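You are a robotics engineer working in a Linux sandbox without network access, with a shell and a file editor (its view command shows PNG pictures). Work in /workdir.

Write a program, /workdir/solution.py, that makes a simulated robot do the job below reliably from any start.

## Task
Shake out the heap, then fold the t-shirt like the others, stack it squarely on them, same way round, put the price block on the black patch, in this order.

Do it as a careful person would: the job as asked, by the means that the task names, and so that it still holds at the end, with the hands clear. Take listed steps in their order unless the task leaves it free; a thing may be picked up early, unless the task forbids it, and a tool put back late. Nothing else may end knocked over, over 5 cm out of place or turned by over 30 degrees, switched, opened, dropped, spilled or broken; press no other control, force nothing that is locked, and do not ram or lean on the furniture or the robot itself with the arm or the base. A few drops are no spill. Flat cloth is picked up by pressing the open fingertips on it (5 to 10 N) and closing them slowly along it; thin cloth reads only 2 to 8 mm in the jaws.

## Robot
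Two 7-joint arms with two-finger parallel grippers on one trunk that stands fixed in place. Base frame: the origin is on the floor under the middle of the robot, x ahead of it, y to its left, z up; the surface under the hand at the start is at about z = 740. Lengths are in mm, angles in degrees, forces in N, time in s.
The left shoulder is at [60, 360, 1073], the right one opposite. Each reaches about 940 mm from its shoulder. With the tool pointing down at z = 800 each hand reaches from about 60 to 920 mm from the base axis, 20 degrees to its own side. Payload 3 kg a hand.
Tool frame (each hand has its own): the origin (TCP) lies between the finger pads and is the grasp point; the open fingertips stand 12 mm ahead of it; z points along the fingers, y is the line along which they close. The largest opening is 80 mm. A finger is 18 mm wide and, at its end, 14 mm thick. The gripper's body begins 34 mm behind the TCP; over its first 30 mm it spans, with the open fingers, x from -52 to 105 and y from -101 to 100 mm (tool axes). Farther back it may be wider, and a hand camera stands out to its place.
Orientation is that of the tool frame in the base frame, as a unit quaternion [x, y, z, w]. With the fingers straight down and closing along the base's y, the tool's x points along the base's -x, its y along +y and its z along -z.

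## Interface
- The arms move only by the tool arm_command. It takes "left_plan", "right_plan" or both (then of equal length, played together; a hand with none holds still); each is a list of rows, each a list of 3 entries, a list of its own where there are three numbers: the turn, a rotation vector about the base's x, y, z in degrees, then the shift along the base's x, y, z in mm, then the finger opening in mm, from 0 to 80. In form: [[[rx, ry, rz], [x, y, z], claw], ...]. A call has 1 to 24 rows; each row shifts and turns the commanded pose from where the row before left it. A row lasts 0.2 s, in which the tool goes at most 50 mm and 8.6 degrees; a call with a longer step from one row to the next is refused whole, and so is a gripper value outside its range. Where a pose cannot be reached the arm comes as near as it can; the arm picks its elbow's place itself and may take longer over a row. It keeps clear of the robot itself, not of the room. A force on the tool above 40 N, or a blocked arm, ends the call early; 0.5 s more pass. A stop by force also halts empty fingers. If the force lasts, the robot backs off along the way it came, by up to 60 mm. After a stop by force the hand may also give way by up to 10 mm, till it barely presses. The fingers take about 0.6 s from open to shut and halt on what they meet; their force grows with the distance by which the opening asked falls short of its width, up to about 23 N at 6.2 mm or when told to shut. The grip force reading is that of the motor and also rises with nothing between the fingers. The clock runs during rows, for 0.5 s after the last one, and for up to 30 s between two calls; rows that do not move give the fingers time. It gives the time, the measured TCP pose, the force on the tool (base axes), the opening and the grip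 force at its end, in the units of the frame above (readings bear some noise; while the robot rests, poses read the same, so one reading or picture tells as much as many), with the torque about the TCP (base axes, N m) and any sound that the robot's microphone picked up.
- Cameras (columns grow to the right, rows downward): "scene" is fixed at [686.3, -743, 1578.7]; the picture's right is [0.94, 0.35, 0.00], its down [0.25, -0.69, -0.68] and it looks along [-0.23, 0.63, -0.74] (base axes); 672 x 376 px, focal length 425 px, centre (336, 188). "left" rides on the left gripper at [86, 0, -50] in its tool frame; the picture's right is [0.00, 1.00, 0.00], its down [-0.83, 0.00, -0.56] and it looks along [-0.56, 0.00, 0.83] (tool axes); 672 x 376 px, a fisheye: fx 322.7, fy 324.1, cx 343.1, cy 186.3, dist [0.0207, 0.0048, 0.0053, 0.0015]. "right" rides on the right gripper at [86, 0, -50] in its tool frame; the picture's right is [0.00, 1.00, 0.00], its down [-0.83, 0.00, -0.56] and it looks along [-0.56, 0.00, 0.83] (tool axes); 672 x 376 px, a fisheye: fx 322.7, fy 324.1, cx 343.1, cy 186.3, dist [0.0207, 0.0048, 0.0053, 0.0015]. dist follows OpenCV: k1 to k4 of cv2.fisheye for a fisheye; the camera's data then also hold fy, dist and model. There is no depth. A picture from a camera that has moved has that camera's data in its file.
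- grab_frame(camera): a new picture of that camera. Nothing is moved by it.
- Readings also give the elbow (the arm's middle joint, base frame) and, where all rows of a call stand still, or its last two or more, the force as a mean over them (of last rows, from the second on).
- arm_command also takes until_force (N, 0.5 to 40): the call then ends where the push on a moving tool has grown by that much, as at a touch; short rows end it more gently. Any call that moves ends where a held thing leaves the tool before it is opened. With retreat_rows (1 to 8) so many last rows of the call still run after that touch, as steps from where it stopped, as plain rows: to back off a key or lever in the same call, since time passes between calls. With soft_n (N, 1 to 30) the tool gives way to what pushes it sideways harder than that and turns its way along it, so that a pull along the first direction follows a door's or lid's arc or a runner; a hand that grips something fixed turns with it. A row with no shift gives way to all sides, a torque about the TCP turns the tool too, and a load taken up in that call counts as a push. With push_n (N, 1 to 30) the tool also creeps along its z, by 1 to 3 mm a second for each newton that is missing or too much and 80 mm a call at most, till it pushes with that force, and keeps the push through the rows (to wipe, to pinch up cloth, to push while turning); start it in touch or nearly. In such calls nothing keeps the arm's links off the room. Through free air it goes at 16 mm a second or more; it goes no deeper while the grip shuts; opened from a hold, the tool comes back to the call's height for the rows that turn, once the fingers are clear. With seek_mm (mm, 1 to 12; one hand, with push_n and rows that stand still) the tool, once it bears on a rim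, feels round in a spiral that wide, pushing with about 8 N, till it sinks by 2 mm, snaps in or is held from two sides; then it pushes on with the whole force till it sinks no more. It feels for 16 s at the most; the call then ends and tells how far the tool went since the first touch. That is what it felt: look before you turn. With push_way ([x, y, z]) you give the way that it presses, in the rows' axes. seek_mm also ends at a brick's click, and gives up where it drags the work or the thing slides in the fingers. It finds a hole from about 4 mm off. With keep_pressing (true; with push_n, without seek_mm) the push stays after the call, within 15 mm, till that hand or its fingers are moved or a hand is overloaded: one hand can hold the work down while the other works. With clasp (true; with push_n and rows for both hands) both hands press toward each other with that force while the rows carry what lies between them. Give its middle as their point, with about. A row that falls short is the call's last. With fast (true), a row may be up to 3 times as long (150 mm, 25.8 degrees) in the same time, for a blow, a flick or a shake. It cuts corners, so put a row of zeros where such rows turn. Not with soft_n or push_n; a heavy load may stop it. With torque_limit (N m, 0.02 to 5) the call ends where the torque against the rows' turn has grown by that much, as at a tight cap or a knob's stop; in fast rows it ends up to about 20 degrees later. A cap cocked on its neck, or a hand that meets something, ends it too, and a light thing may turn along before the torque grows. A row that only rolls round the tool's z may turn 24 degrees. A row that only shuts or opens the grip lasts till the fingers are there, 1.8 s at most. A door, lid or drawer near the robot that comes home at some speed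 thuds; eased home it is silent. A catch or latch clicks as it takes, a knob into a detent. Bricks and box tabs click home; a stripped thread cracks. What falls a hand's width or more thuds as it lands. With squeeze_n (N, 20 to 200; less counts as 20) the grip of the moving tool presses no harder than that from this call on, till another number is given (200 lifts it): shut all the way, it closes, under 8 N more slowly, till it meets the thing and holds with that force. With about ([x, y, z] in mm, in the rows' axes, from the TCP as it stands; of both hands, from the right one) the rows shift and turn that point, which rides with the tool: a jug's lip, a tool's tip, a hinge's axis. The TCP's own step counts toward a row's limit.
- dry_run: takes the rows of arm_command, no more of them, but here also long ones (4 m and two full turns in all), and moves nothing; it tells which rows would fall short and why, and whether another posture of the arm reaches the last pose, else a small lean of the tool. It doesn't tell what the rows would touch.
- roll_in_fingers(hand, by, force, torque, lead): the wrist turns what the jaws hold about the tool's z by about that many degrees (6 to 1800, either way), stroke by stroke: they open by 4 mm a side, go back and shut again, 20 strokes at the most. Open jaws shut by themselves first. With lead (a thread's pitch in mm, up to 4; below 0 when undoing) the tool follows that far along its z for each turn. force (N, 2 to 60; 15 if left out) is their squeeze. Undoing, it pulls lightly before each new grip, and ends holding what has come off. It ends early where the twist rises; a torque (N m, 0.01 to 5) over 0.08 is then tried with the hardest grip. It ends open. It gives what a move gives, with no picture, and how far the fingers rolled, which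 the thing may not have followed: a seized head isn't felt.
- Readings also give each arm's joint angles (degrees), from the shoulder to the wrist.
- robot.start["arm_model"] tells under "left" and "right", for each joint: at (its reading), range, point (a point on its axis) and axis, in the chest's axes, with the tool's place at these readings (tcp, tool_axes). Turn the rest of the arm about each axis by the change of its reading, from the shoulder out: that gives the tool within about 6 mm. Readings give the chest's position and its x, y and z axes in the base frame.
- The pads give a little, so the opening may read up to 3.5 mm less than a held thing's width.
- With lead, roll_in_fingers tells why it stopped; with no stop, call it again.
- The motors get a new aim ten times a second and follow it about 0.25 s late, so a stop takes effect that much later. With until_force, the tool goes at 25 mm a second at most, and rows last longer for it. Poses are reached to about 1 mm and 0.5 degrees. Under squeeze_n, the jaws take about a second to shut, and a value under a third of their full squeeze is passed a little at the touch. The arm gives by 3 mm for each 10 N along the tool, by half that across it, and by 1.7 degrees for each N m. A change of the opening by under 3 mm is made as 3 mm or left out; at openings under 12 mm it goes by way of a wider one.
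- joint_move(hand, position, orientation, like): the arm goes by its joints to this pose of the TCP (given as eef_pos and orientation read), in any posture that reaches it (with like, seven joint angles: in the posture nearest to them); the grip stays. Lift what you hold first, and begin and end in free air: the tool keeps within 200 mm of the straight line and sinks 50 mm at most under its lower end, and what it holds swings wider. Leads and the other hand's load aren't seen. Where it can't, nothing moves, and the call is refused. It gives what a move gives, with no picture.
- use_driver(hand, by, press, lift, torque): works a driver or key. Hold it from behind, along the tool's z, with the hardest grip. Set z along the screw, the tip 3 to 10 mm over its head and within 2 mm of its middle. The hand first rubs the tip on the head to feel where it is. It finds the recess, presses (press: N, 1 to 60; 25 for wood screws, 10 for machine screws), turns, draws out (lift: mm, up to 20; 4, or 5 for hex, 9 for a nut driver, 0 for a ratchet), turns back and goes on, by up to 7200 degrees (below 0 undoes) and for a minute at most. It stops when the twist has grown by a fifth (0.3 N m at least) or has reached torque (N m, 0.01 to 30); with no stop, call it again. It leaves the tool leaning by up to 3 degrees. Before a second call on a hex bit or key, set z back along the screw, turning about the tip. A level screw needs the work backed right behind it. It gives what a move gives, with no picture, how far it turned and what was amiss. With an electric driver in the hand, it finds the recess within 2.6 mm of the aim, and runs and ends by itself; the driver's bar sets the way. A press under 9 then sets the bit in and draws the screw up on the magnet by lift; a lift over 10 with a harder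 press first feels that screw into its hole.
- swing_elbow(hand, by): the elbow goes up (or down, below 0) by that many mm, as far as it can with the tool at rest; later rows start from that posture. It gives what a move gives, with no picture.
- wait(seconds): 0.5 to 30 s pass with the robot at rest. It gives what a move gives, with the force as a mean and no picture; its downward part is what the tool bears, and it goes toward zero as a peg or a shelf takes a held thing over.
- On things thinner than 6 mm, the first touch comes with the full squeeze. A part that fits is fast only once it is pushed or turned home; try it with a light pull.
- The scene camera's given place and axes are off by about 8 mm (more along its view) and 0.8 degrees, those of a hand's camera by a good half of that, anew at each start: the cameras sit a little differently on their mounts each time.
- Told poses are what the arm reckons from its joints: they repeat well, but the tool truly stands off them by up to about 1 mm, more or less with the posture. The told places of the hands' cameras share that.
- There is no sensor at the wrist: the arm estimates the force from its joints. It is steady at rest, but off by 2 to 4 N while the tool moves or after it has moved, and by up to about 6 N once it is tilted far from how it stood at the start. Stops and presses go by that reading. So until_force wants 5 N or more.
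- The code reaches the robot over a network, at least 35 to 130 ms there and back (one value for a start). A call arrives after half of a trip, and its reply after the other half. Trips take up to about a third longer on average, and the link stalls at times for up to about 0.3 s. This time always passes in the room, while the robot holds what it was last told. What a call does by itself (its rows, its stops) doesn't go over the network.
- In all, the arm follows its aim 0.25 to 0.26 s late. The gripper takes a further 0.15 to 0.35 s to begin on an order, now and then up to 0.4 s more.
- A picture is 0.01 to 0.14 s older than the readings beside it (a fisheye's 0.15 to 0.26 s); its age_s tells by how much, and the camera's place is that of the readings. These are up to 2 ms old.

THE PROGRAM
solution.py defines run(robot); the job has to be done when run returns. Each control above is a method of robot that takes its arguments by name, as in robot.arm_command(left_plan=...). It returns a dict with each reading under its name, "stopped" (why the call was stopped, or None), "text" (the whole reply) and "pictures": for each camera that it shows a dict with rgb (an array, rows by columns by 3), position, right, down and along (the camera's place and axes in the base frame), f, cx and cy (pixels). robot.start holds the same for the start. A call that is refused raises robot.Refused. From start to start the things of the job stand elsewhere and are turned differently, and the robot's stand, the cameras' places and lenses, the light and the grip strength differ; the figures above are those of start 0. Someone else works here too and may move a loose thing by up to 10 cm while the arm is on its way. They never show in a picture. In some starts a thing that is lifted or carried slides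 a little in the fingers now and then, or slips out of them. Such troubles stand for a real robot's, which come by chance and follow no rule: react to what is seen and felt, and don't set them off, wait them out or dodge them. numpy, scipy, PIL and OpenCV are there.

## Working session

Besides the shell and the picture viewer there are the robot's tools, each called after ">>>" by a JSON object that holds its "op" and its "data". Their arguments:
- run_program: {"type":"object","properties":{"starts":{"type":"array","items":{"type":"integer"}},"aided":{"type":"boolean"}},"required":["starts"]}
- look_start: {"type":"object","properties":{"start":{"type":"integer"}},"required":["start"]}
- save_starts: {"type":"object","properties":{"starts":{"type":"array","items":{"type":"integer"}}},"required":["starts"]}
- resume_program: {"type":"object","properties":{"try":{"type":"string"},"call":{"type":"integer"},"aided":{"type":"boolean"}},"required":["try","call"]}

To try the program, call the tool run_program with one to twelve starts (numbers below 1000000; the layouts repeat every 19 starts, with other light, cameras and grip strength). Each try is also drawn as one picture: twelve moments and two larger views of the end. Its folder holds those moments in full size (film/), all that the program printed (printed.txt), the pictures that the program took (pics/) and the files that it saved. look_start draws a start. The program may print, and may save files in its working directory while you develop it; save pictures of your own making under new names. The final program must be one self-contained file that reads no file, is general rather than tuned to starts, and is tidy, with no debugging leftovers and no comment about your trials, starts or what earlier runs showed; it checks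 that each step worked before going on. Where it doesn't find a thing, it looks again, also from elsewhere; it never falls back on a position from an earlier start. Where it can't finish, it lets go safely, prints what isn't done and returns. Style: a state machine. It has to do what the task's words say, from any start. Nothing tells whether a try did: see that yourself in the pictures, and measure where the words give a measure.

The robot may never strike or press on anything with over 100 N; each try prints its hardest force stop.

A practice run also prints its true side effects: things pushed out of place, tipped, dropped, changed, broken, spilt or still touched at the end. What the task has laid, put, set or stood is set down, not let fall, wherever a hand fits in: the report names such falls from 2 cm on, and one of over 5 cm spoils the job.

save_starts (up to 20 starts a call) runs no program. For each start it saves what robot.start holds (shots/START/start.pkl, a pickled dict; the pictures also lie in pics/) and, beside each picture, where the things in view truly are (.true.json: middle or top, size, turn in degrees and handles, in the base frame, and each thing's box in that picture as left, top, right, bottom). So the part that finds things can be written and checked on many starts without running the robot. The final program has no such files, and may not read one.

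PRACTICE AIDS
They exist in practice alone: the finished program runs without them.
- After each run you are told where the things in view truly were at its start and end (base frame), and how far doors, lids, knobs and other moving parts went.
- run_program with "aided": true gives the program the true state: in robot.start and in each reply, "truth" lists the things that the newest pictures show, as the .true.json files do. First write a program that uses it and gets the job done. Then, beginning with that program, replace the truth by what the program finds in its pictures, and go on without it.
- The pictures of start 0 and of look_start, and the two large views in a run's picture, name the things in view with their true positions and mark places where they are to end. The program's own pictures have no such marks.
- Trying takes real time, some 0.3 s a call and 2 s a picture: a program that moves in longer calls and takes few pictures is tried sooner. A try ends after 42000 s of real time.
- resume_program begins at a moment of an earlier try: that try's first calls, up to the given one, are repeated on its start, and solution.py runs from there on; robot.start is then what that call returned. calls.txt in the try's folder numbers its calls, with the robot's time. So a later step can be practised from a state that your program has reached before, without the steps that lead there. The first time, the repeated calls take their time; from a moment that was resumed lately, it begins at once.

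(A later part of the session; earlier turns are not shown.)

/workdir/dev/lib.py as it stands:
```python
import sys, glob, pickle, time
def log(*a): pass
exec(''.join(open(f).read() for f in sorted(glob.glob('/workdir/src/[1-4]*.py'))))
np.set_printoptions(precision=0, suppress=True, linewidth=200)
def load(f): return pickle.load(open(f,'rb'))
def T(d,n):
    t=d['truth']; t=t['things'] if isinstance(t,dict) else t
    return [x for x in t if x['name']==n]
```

```bash
cd /workdir; cat src/20_vision* src/30_plan*
```

```text
# ---------------------------------------------------------------- vision

class Picture:
    """A hand camera's picture as lightness, greenness and yellowness against the table top."""

    def __init__(self, data, mount_error=np.zeros(6)):
        self.data = data
        self.remount(mount_error)
        red, green, blue = cv2.split(np.log(cv2.GaussianBlur(data['rgb'].astype('f4'), (0, 0), .8) + 4))
        tones = np.dstack([green, green - red, green - blue])
        middle = tones[60:260, 120:550].reshape(-1, 3)
        self.tones = (tones - np.median(middle[middle[:, 1] < .12], axis=0)).astype('f4')
        self.clear = np.zeros(green.shape, 'f4')
        self.clear[3:270, 25:-25] = self.clear[270:-3, 250:440] = 1     # free of the open fingers

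    def remount(self, error):
        """Allow for a camera that sits off its told place by a shift and a turn, in its own axes."""
        axes = np.array([self.data[axis] for axis in ('right', 'down', 'along')], float)
        self.position = self.data['position'] + error[:3] @ axes
        self.axes = Rotation.from_rotvec(error[3:], degrees=True).as_matrix().T @ axes
        return self

    def project(self, points):
        data = self.data
        x, y, z = ((points - self.position) @ axis for axis in self.axes)
        radius = np.hypot(x, y) + 1e-9
        angle = np.arctan2(radius, z)
        scale = angle * np.polyval([*data['dist'][::-1], 1], angle ** 2) / radius
        column = np.where(angle < 1.1, data['cx'] + data['f'] * scale * x, -9)
        return column.astype('f4'), (data['cy'] + data['fy'] * scale * y).astype('f4')


class TopView:
    """What a picture shows of the level plane at height z, as a map."""

    def __init__(self, picture, centre, z, half=360, step=2):
        self.picture, self.centre, self.step = picture, np.array(centre[:2], float), step
        self.size = int(2 * half / step)
        offsets = (self.size / 2 - np.arange(self.size)) * step
        self.xy = self.centre + np.dstack(np.meshgrid(offsets, offsets, indexing='ij'))
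        columns, rows = picture.project(np.dstack([self.xy, np.full(self.xy.shape[:2], z)]))
        self.seen = cv2.remap(picture.clear, columns, rows, cv2.INTER_LINEAR) > .99
        self.light, self.green, self.yellow = cv2.split(cv2.remap(picture.tones, columns, rows, cv2.INTER_LINEAR))

    def pixels(self, points):
        return (self.size / 2 - (points - self.centre) / self.step)[..., ::-1]

    def draw(self, outline):
        image = np.zeros((self.size, self.size), 'u1')
        cv2.fillPoly(image, [np.round(self.pixels(outline) * 16).astype('i4')], 1, shift=4)
        return image > 0

    def sample(self, mask, points):
        index = np.round(self.pixels(points)).astype(int).clip(0, self.size - 1)
        return mask[index[..., 1], index[..., 0]]

    def share(self, mask, frame, ahead, left):
        """The share of a rectangle, given by two ranges in a frame, that the mask covers."""
        return self.sample(mask, frame.points(np.dstack(np.meshgrid(np.arange(*ahead, 4.), np.arange(*left, 4.))))).mean()

    def blobs(self, mask, least_area):
        labels, count = ndi.label(mask)
        areas = np.bincount(labels.ravel()) * self.step ** 2
        return [labels == i for i in range(1, count + 1) if areas[i] >= least_area]


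class Cloth:
    """The outline of the largest green shirt in a part of a top view, and its white print."""

    def __init__(self, view, within=True):
        self.view = view
        green = ndi.binary_opening((view.green > .25) & view.seen & within, np.ones((2, 2)))
        if green.sum() * view.step ** 2 < 4000:
            raise Trouble('no shirt in view')
        labels, _ = ndi.label(ndi.binary_dilation(green, iterations=8 // view.step))
        green &= labels == np.argmax(np.bincount(labels[green]))
        near = ndi.distance_transform_edt(~green) * view.step < 50
        hull = ndi.binary_fill_holes(ndi.distance_transform_edt(near) * view.step > 49)
        ring = near & ~ndi.binary_dilation(hull, iterations=12 // view.step) & view.seen
        pale = (view.yellow < min(0, np.median(view.yellow[ring])) - .04) | (view.light > np.median(view.light[ring]) + .25)
        pale &= view.light > np.median(view.light[green]) + .5
        self.print = ndi.binary_opening(hull & ~green & pale, iterations=2)
        self.mask = ndi.binary_fill_holes(ndi.binary_closing(green | self.print, iterations=2))
        self.points = view.xy[self.mask]
        self.centre = self.points.mean(0)
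        self.area, self.print_area = (mask.sum() * view.step ** 2 for mask in (self.mask, self.print))
        self.whole = view.seen[ndi.binary_dilation(self.mask, iterations=3)].all()

    def share(self, frame, ahead, left):
        return self.view.share(self.mask, frame, ahead, left)

    def still_shows(self, picture, point):
        """Whether a newer picture shows the same outline round a point."""
        view = TopView(picture, point, TABLE_Z + 8, 40)
        now, before = view.green[view.seen] > .25, self.view.sample(self.mask, view.xy[view.seen])
        return (now & before).sum() >= .35 * (now | before).sum()

    def prints_alike(self, earlier):
        """Whether the print lies just where it lay in an earlier picture."""
        before = earlier.view.sample(earlier.print, self.view.xy)
        return (self.print & before).sum() > .7 * (self.print | before).sum()

    def sides(self, frame, ahead):
        """How far the cloth goes to the left and to the right at some way ahead in a frame."""
        along, left = frame.local(self.points).T
        off = np.abs(along - ahead)
        row = left[off < off.min() + 8]
        return row.max(), row.min()

    def inward(self, point):
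        return unit(self.points[norm(self.points - point) < 40].mean(0) - point)

    def tip(self, direction):
        return self.points[np.argmax(self.points @ direction)]

    def corners(self, widest=.4):
        """Corners of the outline, each with the share of a disc round it that is cloth."""
        radius = 30 // self.view.step
        disc = (np.hypot(*np.mgrid[-radius:radius + 1, -radius:radius + 1]) <= radius).astype('f4')
        filled = cv2.filter2D(self.mask.astype('f4'), -1, disc / disc.sum())
        filled[~self.mask | ndi.binary_erosion(self.mask)] = 1
        found = []
        while filled.min() < widest:
            point = self.view.xy[np.unravel_index(np.argmin(filled), filled.shape)]
            found.append((point, float(filled.min())))
            filled[norm(self.view.xy - point) < 35] = 1
        return found

    def edges(self, shortest, longest, widest=.4):
        """Pairs of corners, each as a frame in its middle that heads out of the cloth, and its width."""
        corners = [point for point, _ in self.corners(widest)]
        return [(Frame((p + q) / 2, heading(q - p) - 90), norm(q - p))
                for p in corners for q in corners if shortest < norm(q - p) < longest]

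    def cuff_corners(self):
        return [frame.point(0, side * width / 2) for frame, width in self.edges(58, 95) for side in (1, -1)
                if self.share(frame, (-30, -8), (8 - width / 2, width / 2 - 8)) > .95
                and self.share(frame, (10, 25), (-width / 2, width / 2)) < .05]

    def cuffs(self, ahead):
        """A free cuff's corner, or else the corner farthest ahead, and the one a sleeve span from it."""
        corners = np.array([point for point, _ in self.corners()] or [self.centre])
        free = sorted(self.cuff_corners(), key=lambda corner: -corner @ ahead) + [corners[np.argmax(corners @ ahead)]]
        pairs = [(cuff, corners[np.argmax(norm(corners - cuff))]) for cuff in free]
        return next((pair for pair in pairs if 340 < math.dist(*pair) < 460), None)

    def hem(self):
        """The hem's frame and width, if it lies free with both its corners."""
        def fit(edge):
            frame, half = edge[0], edge[1] / 2
            outside = (((12, 40), (-half, half)), ((-120, 0), (half + 14, half + 40)), ((-120, 0), (-half - 40, -half - 14)))
            return self.share(frame, (-150, -10), (10 - half, half - 10)) * np.prod([1 - self.share(frame, *o) for o in outside])
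        best = max(self.edges(250, 315) + self.edges(250, 315, .46), key=fit, default=None)
        return best if best and fit(best) > .75 else None

    def fit_shirt(self):
        """The frame in which the outline of a spread shirt fits best, and how well (0 to 1)."""
        def overlap(pose):
            drawn = self.view.draw(Frame(pose[:2], pose[2]).points(SHIRT))
            return (drawn & self.mask).sum() / (drawn | self.mask).sum()
        pose = max((vec(*self.centre, angle) for angle in range(-180, 180, 10)), key=overlap)
        steps = np.vstack([np.zeros(3), np.diag([1, 1, .4]), -np.diag([1, 1, .4])])
        for size in (8, 4, 2, 1):
            while True:
                better = max(pose + size * steps, key=overlap)
                if np.array_equal(better, pose):
                    break
                pose = better
        return Frame(pose[:2], pose[2]), overlap(pose)

    def fit_collar(self, frame):
        """The frame of a shirt, shifted to where the two points of its collar lie now."""
        offsets = []
        for side in (1, -1):
            around = frame.local(self.points) - np.multiply(COLLAR_POINT, (1, side))
            around = around[norm(around) < norm(around).min() + 32]
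            offsets.append(around[np.argsort(around @ (1, -.25 * side))[:4]].mean(0))
        return frame.moved(*np.mean(offsets, 0))

    def neck(self, frame):
        """The middle of the neck opening of a folded shirt, whose frame heads away from it."""
        ahead, left = frame.local(self.points).T
        stations = np.arange(-100, 101, 2)
        outline = np.array([ahead[np.abs(left - station) < 1.6].min(initial=ahead.min() + 50) for station in stations])

        def fit(middle):
            near = np.abs(stations - middle) <= 66
            across = stations[near] - middle
            rest = outline[near] - np.interp(np.abs(across), _NECK_LINE[:, 1], _NECK_LINE[:, 0] - _NECK_LINE[0, 0])
            line = np.polyfit(across, rest, 1)
            return np.abs(rest - np.polyval(line, across)).mean(), line[1], middle
        return frame.point(*min(fit(middle) for middle in range(-34, 35))[1:])

    def fit_strip(self, frame):
        """The frame of a shirt with its sleeves folded in, from a rough one, and its width at the chest."""
        for _ in range(2):
            collar = frame.local(self.points)[:, 0].min()
            stations = np.arange(-140, 0, 15.)
            frame = frame.moved(collar - SHIRT[:, 0].min())
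            left, right = np.array([self.sides(frame, ahead) for ahead in stations]).T
            slope, offset = np.polyfit(stations, (left + right) / 2, 1)
            frame = frame.moved(0, offset, math.degrees(math.atan(slope)))
        return frame, np.median(left - right)


def mount_errors(cloth, pictures):
    """The errors of the hand cameras' mounts with which all pictures of flat cloth agree on its outline."""
    contour = max(cv2.findContours(cloth.mask.astype('u1'), cv2.RETR_EXTERNAL, cv2.CHAIN_APPROX_NONE)[0], key=len)[::4, 0]
    outline = cloth.view.xy[contour[:, 1], contour[:, 0]]
    along = np.roll(outline, 2, 0) - np.roll(outline, -2, 0)
    probes = outline[:, None] + (along[:, ::-1] * (1, -1) / (norm(along)[:, None] + 1e-9))[:, None] * np.arange(-28, 29)[:, None]
    probes = np.dstack([probes, np.full(probes.shape[:2], TABLE_Z + 4)])

    def depths(errors):
        """For each picture and each probe across the outline, how much of the probe lies on cloth."""
        found = []
        for hand, error in zip(HANDS, errors.reshape(2, 6)):
            for picture in pictures[hand]:
                where = picture.remount(error).project(probes)[::-1]
                green, clear = (ndi.map_coordinates(image, where, order=1) for image in (picture.tones[..., 1], picture.clear))
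                green = (5 * green - .75).clip(0, 1)
                crosses = (np.abs(green[:, 2] - green[:, -3]) > .9) & (clear.min(1) > .99)
                found.append(np.ma.array(green.sum(1), mask=~crosses))
        return np.ma.array(found)
    unusable = depths(np.zeros(12)).mask

    def misfit(errors):
        depth = np.ma.array(depths(errors).data, mask=unusable)
        depth -= depth.mean(0)
        return np.r_[(depth - depth.mean(1, keepdims=True)).compressed(), errors * np.tile([.4, .4, .4, 3, 3, 3], 2)]
    fit = least_squares(lambda errors: misfit(errors - 10), np.full(12, 10.), loss='soft_l1', diff_step=.01, ftol=1e-4)
    log('MOUNT', (fit.x - 10).round(2).tolist(), (~unusable).sum(1), np.percentile(np.abs(fit.fun), [50, 80]).round(2).tolist(), fit.nfev)
    if np.percentile(np.abs(fit.fun), 80) > 2.5 or (~unusable).sum(1).min() < 20:
        raise Trouble('the pictures of the shirt do not agree')
    return dict(zip(HANDS, fit.x.reshape(2, 6) - 10))


def find_board(picture, near, half=360):
    """The frame of the black patch, heading toward the pile, or None."""
    view = TopView(picture, near, BOARD_Z, half)
    dark = ndi.binary_opening(view.seen & (view.light < -.45) & (np.abs(view.green) < .22) & (view.yellow < 0), iterations=2)
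    for blob in view.blobs(dark, 3600):
        frame, length, width = bounding_frame(view.xy[blob], 0)
        if length > width:
            frame, length, width = frame.moved(turn=90), width, length
        area = cv2.contourArea(cv2.convexHull(view.xy[blob].astype('f4')))
        if abs(length - 70) > 14 or abs(width - 100) > 14 or area < .87 * length * width:
            continue
        for frame in (frame, frame.moved(turn=180)):
            if view.share(view.green > .25, frame, (100, 230), (-80, 80)) > .3:
                return Frame(frame.origin, wrap(frame.angle))
    return None


def writing_on(view, blob):
    """The points of the red price on a white blob; none if there is too little or too much red."""
    red = view.xy[ndi.binary_erosion(blob) & (view.green < np.percentile(view.green[blob], 75) - .11)]
    return red if 60 < len(red) * view.step ** 2 < 800 else red[:0]


def find_block(picture, near, half=360):
    """The frame of the price block, a small white thing with red writing on bare wood, or None."""
    view = TopView(picture, near, TABLE_Z + BLOCK_HEIGHT, half, step=1.5)
    wood = cv2.resize(ndi.median_filter(view.yellow[::8, ::8], 11), view.yellow.shape)
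    white = ndi.binary_opening(view.seen & (view.yellow < wood - .045), iterations=3)
    for blob in view.blobs(ndi.binary_fill_holes(white), 1100):
        if blob.sum() * view.step ** 2 > 3600:
            continue
        ring = ndi.binary_dilation(blob, iterations=7) & ~ndi.binary_dilation(blob, iterations=2)
        writing = writing_on(view, blob)
        if (not view.seen[ring].all() or np.percentile(np.abs(view.green[ring] - np.median(view.green[ring])), 65) > .04
                or np.percentile(view.light[blob], 80) < np.median(view.light[ring]) + .08 or not len(writing)):
            continue
        frame, length, width = bounding_frame(view.xy[blob], heading(np.linalg.eigh(np.cov(writing.T))[1][:, 1]))
        if 42 < length < 75 and 24 < width < 62:
            top_only = length < 54 and width < 34
            return frame if top_only else Frame(writing.mean(0), frame.angle)
    return None


def find_block_on_board(picture, board):
    """The frame of the price block where it stands on the free end of the board, or None."""
    view = TopView(picture, board.origin, BOARD_Z + BLOCK_HEIGHT, 150, step=1.5)
    bright = view.seen & (board.distance((-42, 50, 100), view.xy) < 0) & (view.light > -.35) & (view.green < .1)
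    if not bright.any():
        return None
    white = bright & (view.yellow < np.percentile(view.yellow[bright], 70) - .15)
    for blob in view.blobs(ndi.binary_opening(ndi.binary_fill_holes(ndi.binary_closing(white, iterations=2)), iterations=5), 1000):
        frame, length, width = bounding_frame(view.xy[blob], heading(np.linalg.eigh(np.cov(view.xy[blob].T))[1][:, 1]))
        if 42 < length < 70 and 24 < width < 50 and len(writing_on(view, blob)):
            return frame
    return None


def price_shows(picture, point, z):
    """Whether the red price shows at a place."""
    view = TopView(picture, point, z, 21, step=1.5)
    return len(writing_on(view, np.abs(view.xy - point).max(-1) < 20)) > 0


def find_table(pictures, inside):
    """The edges of the table top round some points on it, as (outward normal, offset).

    Where no edge shows, the top is taken to end just beyond these points."""
    centre = inside.mean(0)
    views = [TopView(picture, centre, TABLE_Z, 800, 4) for picture in pictures]
    seen = [(ndi.binary_erosion(view.seen, iterations=3) & (view.xy[..., 0] > 195)).astype('f4') for view in views]
    slopes = []
    for view in views:
        tones = cv2.GaussianBlur(np.dstack([view.light, 2 * (view.yellow - view.green)]), (0, 0), 1)
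        slopes.append(np.dstack([np.gradient(tones, axis=0), np.gradient(tones, axis=1)]))
    offsets = np.arange(-760, 760, 4.)
    grid = np.dstack(np.meshgrid(offsets, np.arange(-420, 420, 12.), indexing='ij'))

    def sides(angle):
        """The clearest edge on each of four sides. An edge shows in every picture that sees its place."""
        found = []
        for frame in (Frame(centre, angle), Frame(centre, angle + 90)):
            where, normal = cv2.split(views[0].pixels(frame.points(grid)).astype('f4')), frame.ahead
            steps = []
            for slope, valid in zip(slopes, seen):
                slope = cv2.remap(slope, *where, cv2.INTER_LINEAR)
                step = norm(cv2.blur(slope[..., :2] * normal[0] + slope[..., 2:] * normal[1], (5, 1)))
                steps.append(np.where(cv2.remap(valid, *where, cv2.INTER_NEAREST) > 0, ndi.maximum_filter1d(step, 7, axis=0), np.inf))
            strength = ndi.gaussian_filter1d((np.nan_to_num(np.min(steps, 0), posinf=0) - .015).clip(0, .05).mean(1), 1.5)
            for side in (1, -1):
                known = (side * frame.local(inside)[:, 0]).max()
                beyond = np.where(side * offsets > known, strength, 0)
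                offset = side * offsets[np.argmax(beyond)] if beyond.max() > .027 else known + 30
                found.append((beyond.max(), side * normal, offset + side * centre @ normal))
        return found

    def clearness(angle):
        return sum(sorted(side[0] for side in sides(angle))[-2:])
    angle = max(np.arange(0, 90, 3.), key=clearness)
    angle = max(angle + np.arange(-2, 3), key=clearness)
    log([round(1000 * x[0]) for x in sides(angle)])
    return [(normal, offset) for _, normal, offset in sides(angle)]


# ---------------------------------------------------------------- planning

def grid_of_frames(xs, ys, angles):
    x, y, angle = (values.ravel() for values in np.meshgrid(xs, ys, angles))
    return Frame(np.c_[x, y], angle.astype(float))


def least(margins):
    return np.min(np.broadcast_arrays(*margins), axis=0)


def gap(a, rect_a, b, rect_b):
    """The clearance between two rectangles."""
    return least([a.distance(rect_a, p) for p in (b.origin, *b.corners(rect_b))]
                 + [b.distance(rect_b, p) for p in a.corners(rect_a)])


def between(start, end):
    """Poses of the board on the straight way from one to another."""
    share = np.linspace(0, 1, 9)
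    first, last = start.point(BOARD_MIDDLE), end.point(BOARD_MIDDLE)
    return Frame(first + share[:, None] * (last - first), start.angle + share * wrap(end.angle - start.angle)).moved(-BOARD_MIDDLE)


def pushable(board):
    """Whether the right hand reaches the middle of both long sides of the board."""
    return all(span(RIGHT, board.point(BOARD_MIDDLE + 50, side * 120)) < 740 for side in (1, -1))


class Layout:
    """Where things stand, and where there is room and reach for each step. Margins are in mm."""

    def __init__(self, edges, home, block):
        self.edges, self.home, self.block = edges, home, block
        self.wall = max(edges, key=lambda edge: edge[0] @ home.ahead)

    def from_wall(self, point):
        return self.wall[1] - point[:2] @ self.wall[0]

    def headroom(self, wrist):
        return max(SHELF_Z - wrist[2], self.from_wall(wrist) - SHELF_DEPTH)

    def in_the_open(self, frame, half_width):
        """The frame, drawn back so far that hands on either side of it can rise past the shelf."""
        room = min(self.from_wall(frame.point(0, side * half_width)) for side in (1, -1)) - SHELF_DEPTH - 15
        return Frame(frame.origin + min(room, 0) * self.wall[0], frame.angle)

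    def on_table(self, points):
        return least([offset - points @ normal for normal, offset in self.edges] + [points[..., 0] - 250])

    def folding_margin(self, shirts):
        outline = [shirts.point(*p) for p in SHIRT if abs(p[1]) > 40]
        margins = [self.on_table(p) - 10 for p in outline]
        margins += [norm(p - self.block.origin) - 90 for p in outline + [shirts.point(80, -142)]]
        margins += [self.home.distance(BOARD, p) - 50 for p in outline]
        for hand in HANDS:
            side = SIDE[hand]
            margins += [830 - span(hand, shirts.point(190, 135 * side)), 805 - span(hand, shirts.point(185, 75 * side)),
                        span(hand, shirts.point(-150, 82 * side)) - 380]
        return least(margins)

    def sliding_margin(self, boards, packet=None):
        press = boards.point(PRESS_ON_BOARD)
        margins = [self.on_table(press) - 20, self.on_table(boards.point(PILE_ON_BOARD)) - 130,
                   span(RIGHT, press) - 250, 820 - span(RIGHT, press), gap(boards, BOARD, self.block, BLOCK) - 15]
        return least(margins + [gap(boards, BOARD, packet, FOLDED) - 15] if packet else margins)

    def stacking_margin(self, boards, packet):
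        piles = boards.moved(PILE_ON_BOARD)
        margins = [self.sliding_margin(boards, packet)]
        for hand in HANDS:
            margins += [905 - span(hand, piles.point(110, 78 * SIDE[hand])), span(hand, piles.point(-85, 78 * SIDE[hand])) - 440]
        return least(margins)

    def stands(self, start):
        """Places in reach of both hands to which the board can be slid, with the cost of each."""
        xs, ys = np.arange(350, 760, 10), np.arange(-500, 200, 10)
        if pushable(start):
            boards = grid_of_frames(xs, ys, start.angle + np.arange(0, 25, 6))
            boards = boards[boards.angle - start.angle <= np.maximum(.1 * start.local(boards.origin)[:, 1], 1)]
        else:
            boards = grid_of_frames(xs, ys, start.angle)
            boards = Frame(boards.origin, start.angle - TRAIL * start.local(boards.origin)[:, 1])
        margin = self.stacking_margin(boards, None)
        boards = boards[margin >= min(0, margin.max() - 20)]
        return boards, .03 * norm(boards.origin - start.origin) + .15 * np.abs(boards.angle - start.angle)

    def work_frame(self):
        """Where to spread the shirt: the frame heads from its middle toward its hem."""
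        shirts = grid_of_frames(np.arange(450, 760, 10), np.arange(-300, 400, 10), np.arange(-30, 31, 5))
        score = np.minimum(self.folding_margin(shirts), 30) - .2 * np.abs(shirts.angle)
        boards, cost = self.stands(self.home)

        def total(i):
            return score[i] + (np.minimum(self.stacking_margin(boards, shirts[i].moved(-95, -15)), 20) - cost).max() / 2
        return shirts[max(np.argsort(-score)[:400], key=total)]

    def route(self, start, goal, packet):
        """The board's next stop on its way to a goal, bowed ahead to pass the other things, and the way's merit."""
        if abs(self.home.left @ (goal.origin - start.origin)) < 45:
            return goal, 15
        routes = []
        for out in (0, 40, 70, 100, 140):
            for back in (0, 40, 70, 100, 140):
                first, last = (Frame(frame.origin + bow * self.home.ahead, frame.angle) for frame, bow in ((start, out), (goal, back)))
                poses, travel = between(first, last), last.point(BOARD_MIDDLE) - first.point(BOARD_MIDDLE)
                slant = wrap(heading(travel) - (start.angle + goal.angle) / 2 - 90, 180)
                merit = min(self.sliding_margin(poses, packet).min(), 15) - .03 * (out + back) - 6 * bool(out)
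                merit -= .6 * max(abs(slant) - 8, 0) * pushable(start)
                routes.append((first if out else poses[4 if norm(travel) > 250 and not pushable(start) else -1], merit))
        return max(routes, key=lambda route: route[1])

    def toward_stand(self, start, packet):
        """The board's next stop on its way to the best place for stacking this folded shirt."""
        boards, cost = self.stands(start)
        score = np.minimum(self.stacking_margin(boards, packet), 30) - cost
        routes = {i: self.route(start, boards[i], packet) for i in np.argsort(-score)[:20]}
        return routes[max(routes, key=lambda i: score[i] + routes[i][1])][0]
```

```bash
cd /workdir; ls; ls dev; cat dev/sum.sh dev/hg.py
```

```text
__pycache__
dev
pics
runs
shots
solution.py
src
start0
b.sh
base.py
cal.py
ck.py
e1.py
e10.py
e11.py
e12.py
e13.py
e14.py
e15.py
e16.py
e17.py
e18.py
e19.py
e2.py
e20.py
e3.py
e4.py
e5.py
e6.py
e7.py
e8.py
e9.py
ev.py
fl.py
fold.py
full.py
geo.py
hg.py
hook.py
hs.py
kin.py
lay.py
layouts.pkl
lib.py
mk.sh
mock.py
mont.py
old_50_job.py
pc.py
pk.py
res.sh
resn.py
runner.py
show.sh
sk.py
sl.py
sp.py
src_039
src_044
src_045
src_048
st.py
steps.py
sub.py
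sum.sh
survey.py
tb.py
tr.py
unfold.py
v1.py
x1.py
x2.py
x3.py
x4.py
x5.py
x6.py
x7.py
zoom.py
#!/bin/bash
# sum.sh RUN : one line of gates per start
for d in /workdir/runs/$1_start*; do echo "--- ${d##*start} $(grep -c '== shake_out' $d/log.txt) shakes $(grep -c '== draw_out' $d/log.txt) draws $(grep VARIANT $d/log.txt)"
grep -E "^(STRAIGHT|PACKET|ASIDE|STACK|== take_off)" $d/log.txt | sed -E 's/STRAIGHT \[[^]]*\] \S+ ([0-9]+) \[.*\] /strip \1 /; s/PACKET \[[^]]*\] \S+/pk/; s/ \(after.*//' | awk '/^pk/{if(last=="pk")next} {last=$1; printf "%s%s", ($1=="strip"&&NR>1?"\n":(NR>1?" | ":"")), $0} END{print ""}' | tr -s ' '; done
#!/usr/bin/env python3
"""hg.py RUN... : neck and hem offsets from the hands on the table, hanging, laid and let go"""
exec(open('/workdir/dev/lib.py').read())
import re
rows=[]
for run in sys.argv[1:]:
  for d in sorted(glob.glob(f'/workdir/runs/{run}*'),key=lambda d:int(d.split('start')[1])):
    for S in open(d+'/log.txt').read().split('== stack ')[1:]:
        if '== check_stack' not in S or 'TROUBLE' in S.split('== check_stack')[0]: continue
        S=S.split('STACK')[0]; H=None; out=[]; tr=None
        for l in S.split('\n'):
            m=re.search(r'\] stack(\S*) \|l \[(-?\d+),(-?\d+),(\d+)\].*? w([\d.]+) .*\|r \[(-?\d+),(-?\d+),(\d+)\].*? w([\d.]+) ',l)
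            if m and 'look' not in m[1] and 'release' not in m[1]:
                a=vec(*m.groups()[1:]).reshape(2,4); H=Frame(a[:,:2].mean(0),heading(a[0]-a[1])-90); z=a[:,2].mean(); w=a[:,3]; apart=norm(a[0,:2]-a[1,:2])
                if z<770: out=[np.c_[H.local(tr[:,:2]),tr[:,2]-z]]; w0=w; a0=apart
            m=re.search(r'pic \S+_stack (\w+) \S+ \S+ (\[\[.*)',l)
            if m:
                tr=np.array(eval(m[2]),float)
                if m[1]=='scene' or 'check_stack' in l: out.append(np.c_[H.local(tr[:,:2]),tr[:,2]-z])
        if len(out)==4: rows.append((d[-12:].strip('/'),np.array(out),w0,a0,H.origin[1]>-130))
N=np.array([r[1][:,4,1] for r in rows]); Hm=np.array([r[1][:,:2,1].mean(1) for r in rows]); far=np.array([r[4] for r in rows])
for r in rows[-19:]: print(r[0],'neck',r[1][:,4,1],'hem',r[1][:,:2,1].mean(1),'hang neck',r[1][1,4],'hem',r[1][1,0],r[1][1,1],'w',r[2].tolist())
np.set_printoptions(precision=2)
print('mean',N.mean(0),'far',N[far].mean(0),'near',N[~far].mean(0),'sd',N.std(0)); print('hem mean',Hm.mean(0),Hm.std(0))
def fit(n,*X):
    X=np.c_[tuple(X)+(np.ones(len(N)),)]; c=np.linalg.lstsq(X,N[:,3],rcond=None)[0]; print(n,c,round((N[:,3]-X@c).std(),1))
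dw=np.array([r[2][0]-r[2][1] for r in rows]); hz=np.array([r[1][1,0,2]-r[1][1,1,2] for r in rows]); hx=np.array([r[1][1,0,0]-r[1][1,1,0] for r in rows])
fit('table',N[:,0]); fit('table+hem+dw',N[:,0],Hm[:,0],dw); fit('hang',N[:,1]); fit('hang+table',N[:,1],N[:,0]); fit('hang+hem',N[:,1],Hm[:,1],hz,hx); fit('laid',N[:,2]); print(len(N))
```

```bash
cd /workdir; grep -n "fold_half" runs/050_start139/log.txt | head -12 | cut -c1-260; grep -A14 "== check_packet" runs/050_start139/log.txt | head -40 | cut -c1-330; for s in 140 145 147; do grep "fold_half/turn_over" runs/050_start$s/log.txt | head -2 | cut -c1-220; done
```

```text
114:== fold_half (after call 135)
115:#137 [1102s 196] fold_half/pinch_side_by_side/pinch |l [754,101,866] Fz-0.7 w35.6 q[14,48,5,76,14,56,-84] Ey283 |r [748,-30,866] Fz-0.1 w36.3 q[17,52,9,72,10,54,-70] Ey-262
116:#138 pic 28_fold_half right 788.0 0.55 [[743, 54, 755], [737, 29, 758], [481, 44, 771], [487, 74, 768], [388, 49, 742]]
117:#140 [1128s 199] fold_half/pinch_side_by_side/pinch |l [754,99,757] Fz0.7 w3.5 q[15,60,4,72,16,49,-87] Ey274 |r [748,-27,757] Fz1.2 w2.8 q[17,64,9,67,9,48,-72] Ey-253
118:#142 [1183s 204] fold_half/turn_over |l [430,108,772] Fz1.0 w3.5 q[0,35,40,152,36,-29,-100] Ey309 |r [424,-19,771] Fz1.0 w2.8 q[44,30,2,146,12,-20,-53] Ey-197
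119:#144 [1262s 211] fold_half/turn_over/release |l [404,108,841] Fz-0.8 w20.5 q[9,8,29,154,39,13,-93] Ey303 |r [397,-18,841] Fz0.2 w19.8 q[6,16,37,148,9,9,-55] Ey-295
334:== fold_half (after call 401)
335:#403 [3214s 568] fold_half/pinch_side_by_side/pinch |l [757,93,866] Fz0.9 w35.4 q[-13,61,47,74,-29,60,-63] Ey371 |r [750,-29,866] Fz0.7 w35.9 q[18,52,7,71,12,55,-72] Ey-258
336:#404 pic 70_fold_half right 779.0 0.56 [[749, 50, 764], [743, 17, 756], [462, 13, 771], [449, 80, 757], [389, 46, 742]]
337:#406 [3246s 573] fold_half/pinch_side_by_side/pinch |l [757,94,757] Fz1.1 w3.2 q[-10,71,42,70,-31,53,-64] Ey358 |r [749,-29,757] Fz3.2 w3.0 q[19,64,6,66,14,48,-74] Ey-247
338:#408 [3302s 578] fold_half/turn_over |l [432,98,773] Fz0.9 w3.2 q[61,34,-34,149,-43,-30,-14] Ey180 |r [424,-26,771] Fz-0.3 w3.0 q[40,30,6,147,15,-21,-58] Ey-205
339:#410 [3333s 581] fold_half/turn_over/release |l [404,98,842] Fz-0.2 w20.2 q[46,26,-25,126,-131,-33,69] Ey235 |r [397,-25,840] Fz-0.8 w20.0 q[8,15,35,148,16,9,-61] Ey-293
== check_packet (after call 144)
#146 [1268s 215] check_packet/see_packet/see_cloth/look |l [503,23,1006] Fz-0.7 w79.8 q[18,23,23,96,-7,90,5] Ey270 |r [610,-364,940] Fz-1.6 w79.6 q[-16,11,16,126,-4,44,3] Ey-377
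#147 [1270s 216] check_packet/see_packet/see_cloth/look/straighten |l [503,23,1006] Fz-0.1 w79.8 q[5,26,38,96,-13,91,10] Ey292 |r [610,-364,940] Fz-1.1 w79.6 q[-16,11,16,126,-4,44,3] Ey-377
#148 pic 29_check_packet left 778.0 0.29 [[410, 66, 744], [421, 35, 745], [485, 46, 770], [486, 78, 756], [396, 52, 742]]
PACKET [486.  44.] -4 193 179 fill 0.92 neck [-85.   1.]
#150 [1275s 220] check_packet/see_board/search/look |l [603,449,941] Fz-0.3 w79.8 q[-24,10,15,126,-4,43,3] Ey396 |r [407,-430,1036] Fz1.3 w79.6 q[-22,-14,10,137,2,84,-2] Ey-347
#151 pic 30_check_packet right 778.0 0.29 [[410, 66, 744], [421, 35, 745], [485, 46, 770], [486, 78, 756], [396, 52, 742]]
#153 [1278s 222] check_packet/see_block/search/look |l [603,450,939] Fz-0.9 w79.8 q[-24,11,14,126,-4,44,3] Ey397 |r [331,-219,937] Fz0.2 w79.6 q[-2,-15,31,153,7,68,-6] Ey-317
#154 [1280s 224] check_packet/see_block/search/look/straighten |l [603,450,940] Fz-0.5 w79.8 q[-24,11,14,126,-4,44,3] Ey397 |r [331,-220,937] Fz-0.5 w79.6 q[27,-13,1,153,0,67,0] Ey-356
#155 pic 31_check_packet right 778.0 0.29 [[410, 66, 744], [421, 35, 745], [485, 46, 770], [486, 78, 756], [396, 52, 742]]
== fetch_board (after call 155)
#157 [1284s 227] fetch_board/see_board/search/look |l [602,451,940] Fz0.5 w79.8 q[-24,11,14,126,-4,43,2] Ey397 |r [408,-423,1036] Fz1.4 w79.6 q[7,-15,-16,137,-3,84,3] Ey-383
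#158 pic 32_fetch_board right 778.0 0.29 [[410, 66, 744], [421, 35, 745], [485, 46, 770], [486, 78, 756], [396, 52, 742]]
BOARD [ 343. -414.] -6.0 -59 267 44
SLIDE [ 343. -414.] -6 -> [ 412. -422.] -6 push
--
== check_packet (after call 410)
#411 DRY check_packet/see_packet/see_cloth/look left hand would fall short: row 2, 3, 4, 5, 6, 7, 8, 9, 10, 11, 12, 13 (row 2: joint 5, 6 at its end (1 is at the shoulder); short by 11.0 mm and 4.0 degrees; another posture of the arm reaches the last pose)
#412 DRY check_packet/see_packet/see_cloth/look left hand would fall short: row 2, 3, 4, 5, 6, 7, 8, 9, 10, 11, 12, 13 (row 2: joint 5, 6 at its end (1 is at the shoulder); short by 17.0 mm and 5.0 degrees; another posture of the arm reaches the last pose)
#413 DRY check_packet/see_packet/see_cloth/look left hand would fall short: row 2, 3, 4, 5, 6, 7, 8, 9, 10, 11, 12, 13, 14 (row 2: joint 5, 6 at its end (1 is at the shoulder); short by 18.0 mm and 5.0 degrees; another posture of the arm reaches the last pose)
#414 DRY check_packet/see_packet/see_cloth/look left hand would fall short: row 3, 4, 5, 6, 7, 8, 9, 10, 11, 12, 13, 14, 15 (row 3: joint 5, 6 at its end (1 is at the shoulder); short by 29.0 mm and 7.0 degrees; another posture of the arm reaches the last pose)
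#415 DRY check_packet/see_packet/see_cloth/look left hand would fall short: row 2, 3, 4, 5, 6, 7, 8, 9, 10, 11, 12, 13 (row 2: joint 5, 6 at its end (1 is at the shoulder); short by 25.0 mm and 4.0 degrees; another posture of the arm reaches the last pose)
TROUBLE the shirt is not to be seen
#417 [3336s 583] let_go |l [404,98,880] Fz0.1 w20.2 q[29,20,-2,123,-153,-33,91] Ey274 |r [397,-25,880] Fz2.0 w20.0 q[3,8,41,148,22,16,-64] Ey-300
== check_packet (after call 417)
#418 DRY check_packet/see_packet/see_cloth/look left hand would fall short: row 1, 2, 3, 4, 5, 6, 7, 8, 9, 10, 11, 12 (row 1: joint 5, 6 at its end (1 is at the shoulder); short by 11.0 mm and 4.0 degrees; another posture of the arm reaches the last pose)
#419 DRY check_packet/see_packet/see_cloth/look left hand would fall short: row 1, 2, 3, 4, 5, 6, 7, 8, 9, 10, 11, 12 (row 1: joint 5, 6 at its end (1 is at the shoulder); short by 17.0 mm and 5.0 degrees; another posture of the arm reaches the last pose)
#420 DRY check_packet/see_packet/see_cloth/look left hand would fall short: row 1, 2, 3, 4, 5, 6, 7, 8, 9, 10, 11, 12, 13 (row 1: joint 5, 6 at its end (1 is at the shoulder); short by 18.0 mm and 5.0 degrees; another posture of the arm reaches the last pose)
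#421 DRY check_packet/see_packet/see_cloth/look left hand would fall short: row 2, 3, 4, 5, 6, 7, 8, 9, 10, 11, 12, 13, 14 (row 2: joint 5, 6 at its end (1 is at the shoulder); short by 28.0 mm and 7.0 degrees; another posture of the arm reaches the last pose)
#422 DRY check_packet/see_packet/see_cloth/look left hand would fall short: row 1, 2, 3, 4, 5, 6, 7, 8, 9, 10, 11, 12 (row 1: joint 5, 6 at its end (1 is at the shoulder); short by 25.0 mm and 4.0 degrees; another posture of the arm reaches the last pose)
TROUBLE the shirt is not to be seen
== check_packet (after call 422)
#423 DRY check_packet/see_packet/see_cloth/look left hand would fall short: row 1, 2, 3, 4, 5, 6, 7, 8, 9, 10, 11, 12 (row 1: joint 5, 6 at its end (1 is at the shoulder); short by 11.0 mm and 4.0 degrees; another posture of the arm reaches the last pose)
#424 DRY check_packet/see_packet/see_cloth/look left hand would fall short: row 1, 2, 3, 4, 5, 6, 7, 8, 9, 10, 11, 12 (row 1: joint 5, 6 at its end (1 is at the shoulder); short by 17.0 mm and 5.0 degrees; another posture of the arm reaches the last pose)
#425 DRY check_packet/see_packet/see_cloth/look left hand would fall short: row 1, 2, 3, 4, 5, 6, 7, 8, 9, 10, 11, 12, 13 (row 1: joint 5, 6 at its end (1 is at the shoulder); short by 18.0 mm and 5.0 degrees; another posture of the arm reaches the last pose)
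#426 DRY check_packet/see_packet/see_cloth/look left hand would fall short: row 2, 3, 4, 5, 6, 7, 8, 9, 10, 11, 12, 13, 14 (row 2: joint 5, 6 at its end (1 is at the shoulder); short by 28.0 mm and 7.0 degrees; another posture of the arm reaches the last pose)
#427 DRY check_packet/see_packet/see_cloth/look left hand would fall short: row 1, 2, 3, 4, 5, 6, 7, 8, 9, 10, 11, 12 (row 1: joint 5, 6 at its end (1 is at the shoulder); short by 25.0 mm and 4.0 degrees; another posture of the arm reaches the last pose)
TROUBLE the shirt is not to be seen
== check_packet (after call 427)
#428 DRY check_packet/see_packet/see_cloth/look left hand would fall short: row 1, 2, 3, 4, 5, 6, 7, 8, 9, 10, 11, 12 (row 1: joint 5, 6 at its end (1 is at the shoulder); short by 11.0 mm and 4.0 degrees; another posture of the arm reaches the last pose)
#145 [1161s 211] fold_half/turn_over |l [433,109,770] Fz0.2 w3.7 q[2,33,35,153,28,-28,-92] Ey306 |r [430,-23,771] Fz-0.3 w3.3 q[46,30,0,146,9,-19,-52] Ey-196
#147 [1230s 218] fold_half/turn_over/release |l [405,111,838] Fz0.3 w19.6 q[-3,9,39,154,34,12,-89] Ey314 |r [402,-22,841] Fz-0.4 w20.4 q[4,16,37,148,6,9,-55] Ey-298
#133 [951s 193] fold_half/turn_over |l [450,71,771] Fz1.6 w3.1 q[32,30,7,148,11,-22,-59] Ey231 |r [460,-52,770] Fz1.1 w2.8 q[19,33,19,145,14,-21,-75] Ey-256
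#135 [979s 195] fold_half/turn_over/release |l [423,70,839] Fz0.2 w19.9 q[-7,16,42,150,9,9,-60] Ey322 |r [432,-54,839] Fz0.3 w19.6 q[0,17,37,146,18,13,-77] Ey-311
#130 [1096s 186] fold_half/turn_over |l [418,59,771] Fz0.4 w2.6 q[31,29,12,151,14,-24,-64] Ey229 |r [417,-54,772] Fz0.9 w3.0 q[30,29,14,150,18,-24,-66] Ey-229
#132 [1120s 188] fold_half/turn_over/release |l [390,58,841] Fz-0.3 w19.6 q[-6,13,46,153,14,8,-66] Ey315 |r [389,-54,841] Fz-1.4 w20.0 q[-3,13,44,153,15,9,-64] Ey-310
```

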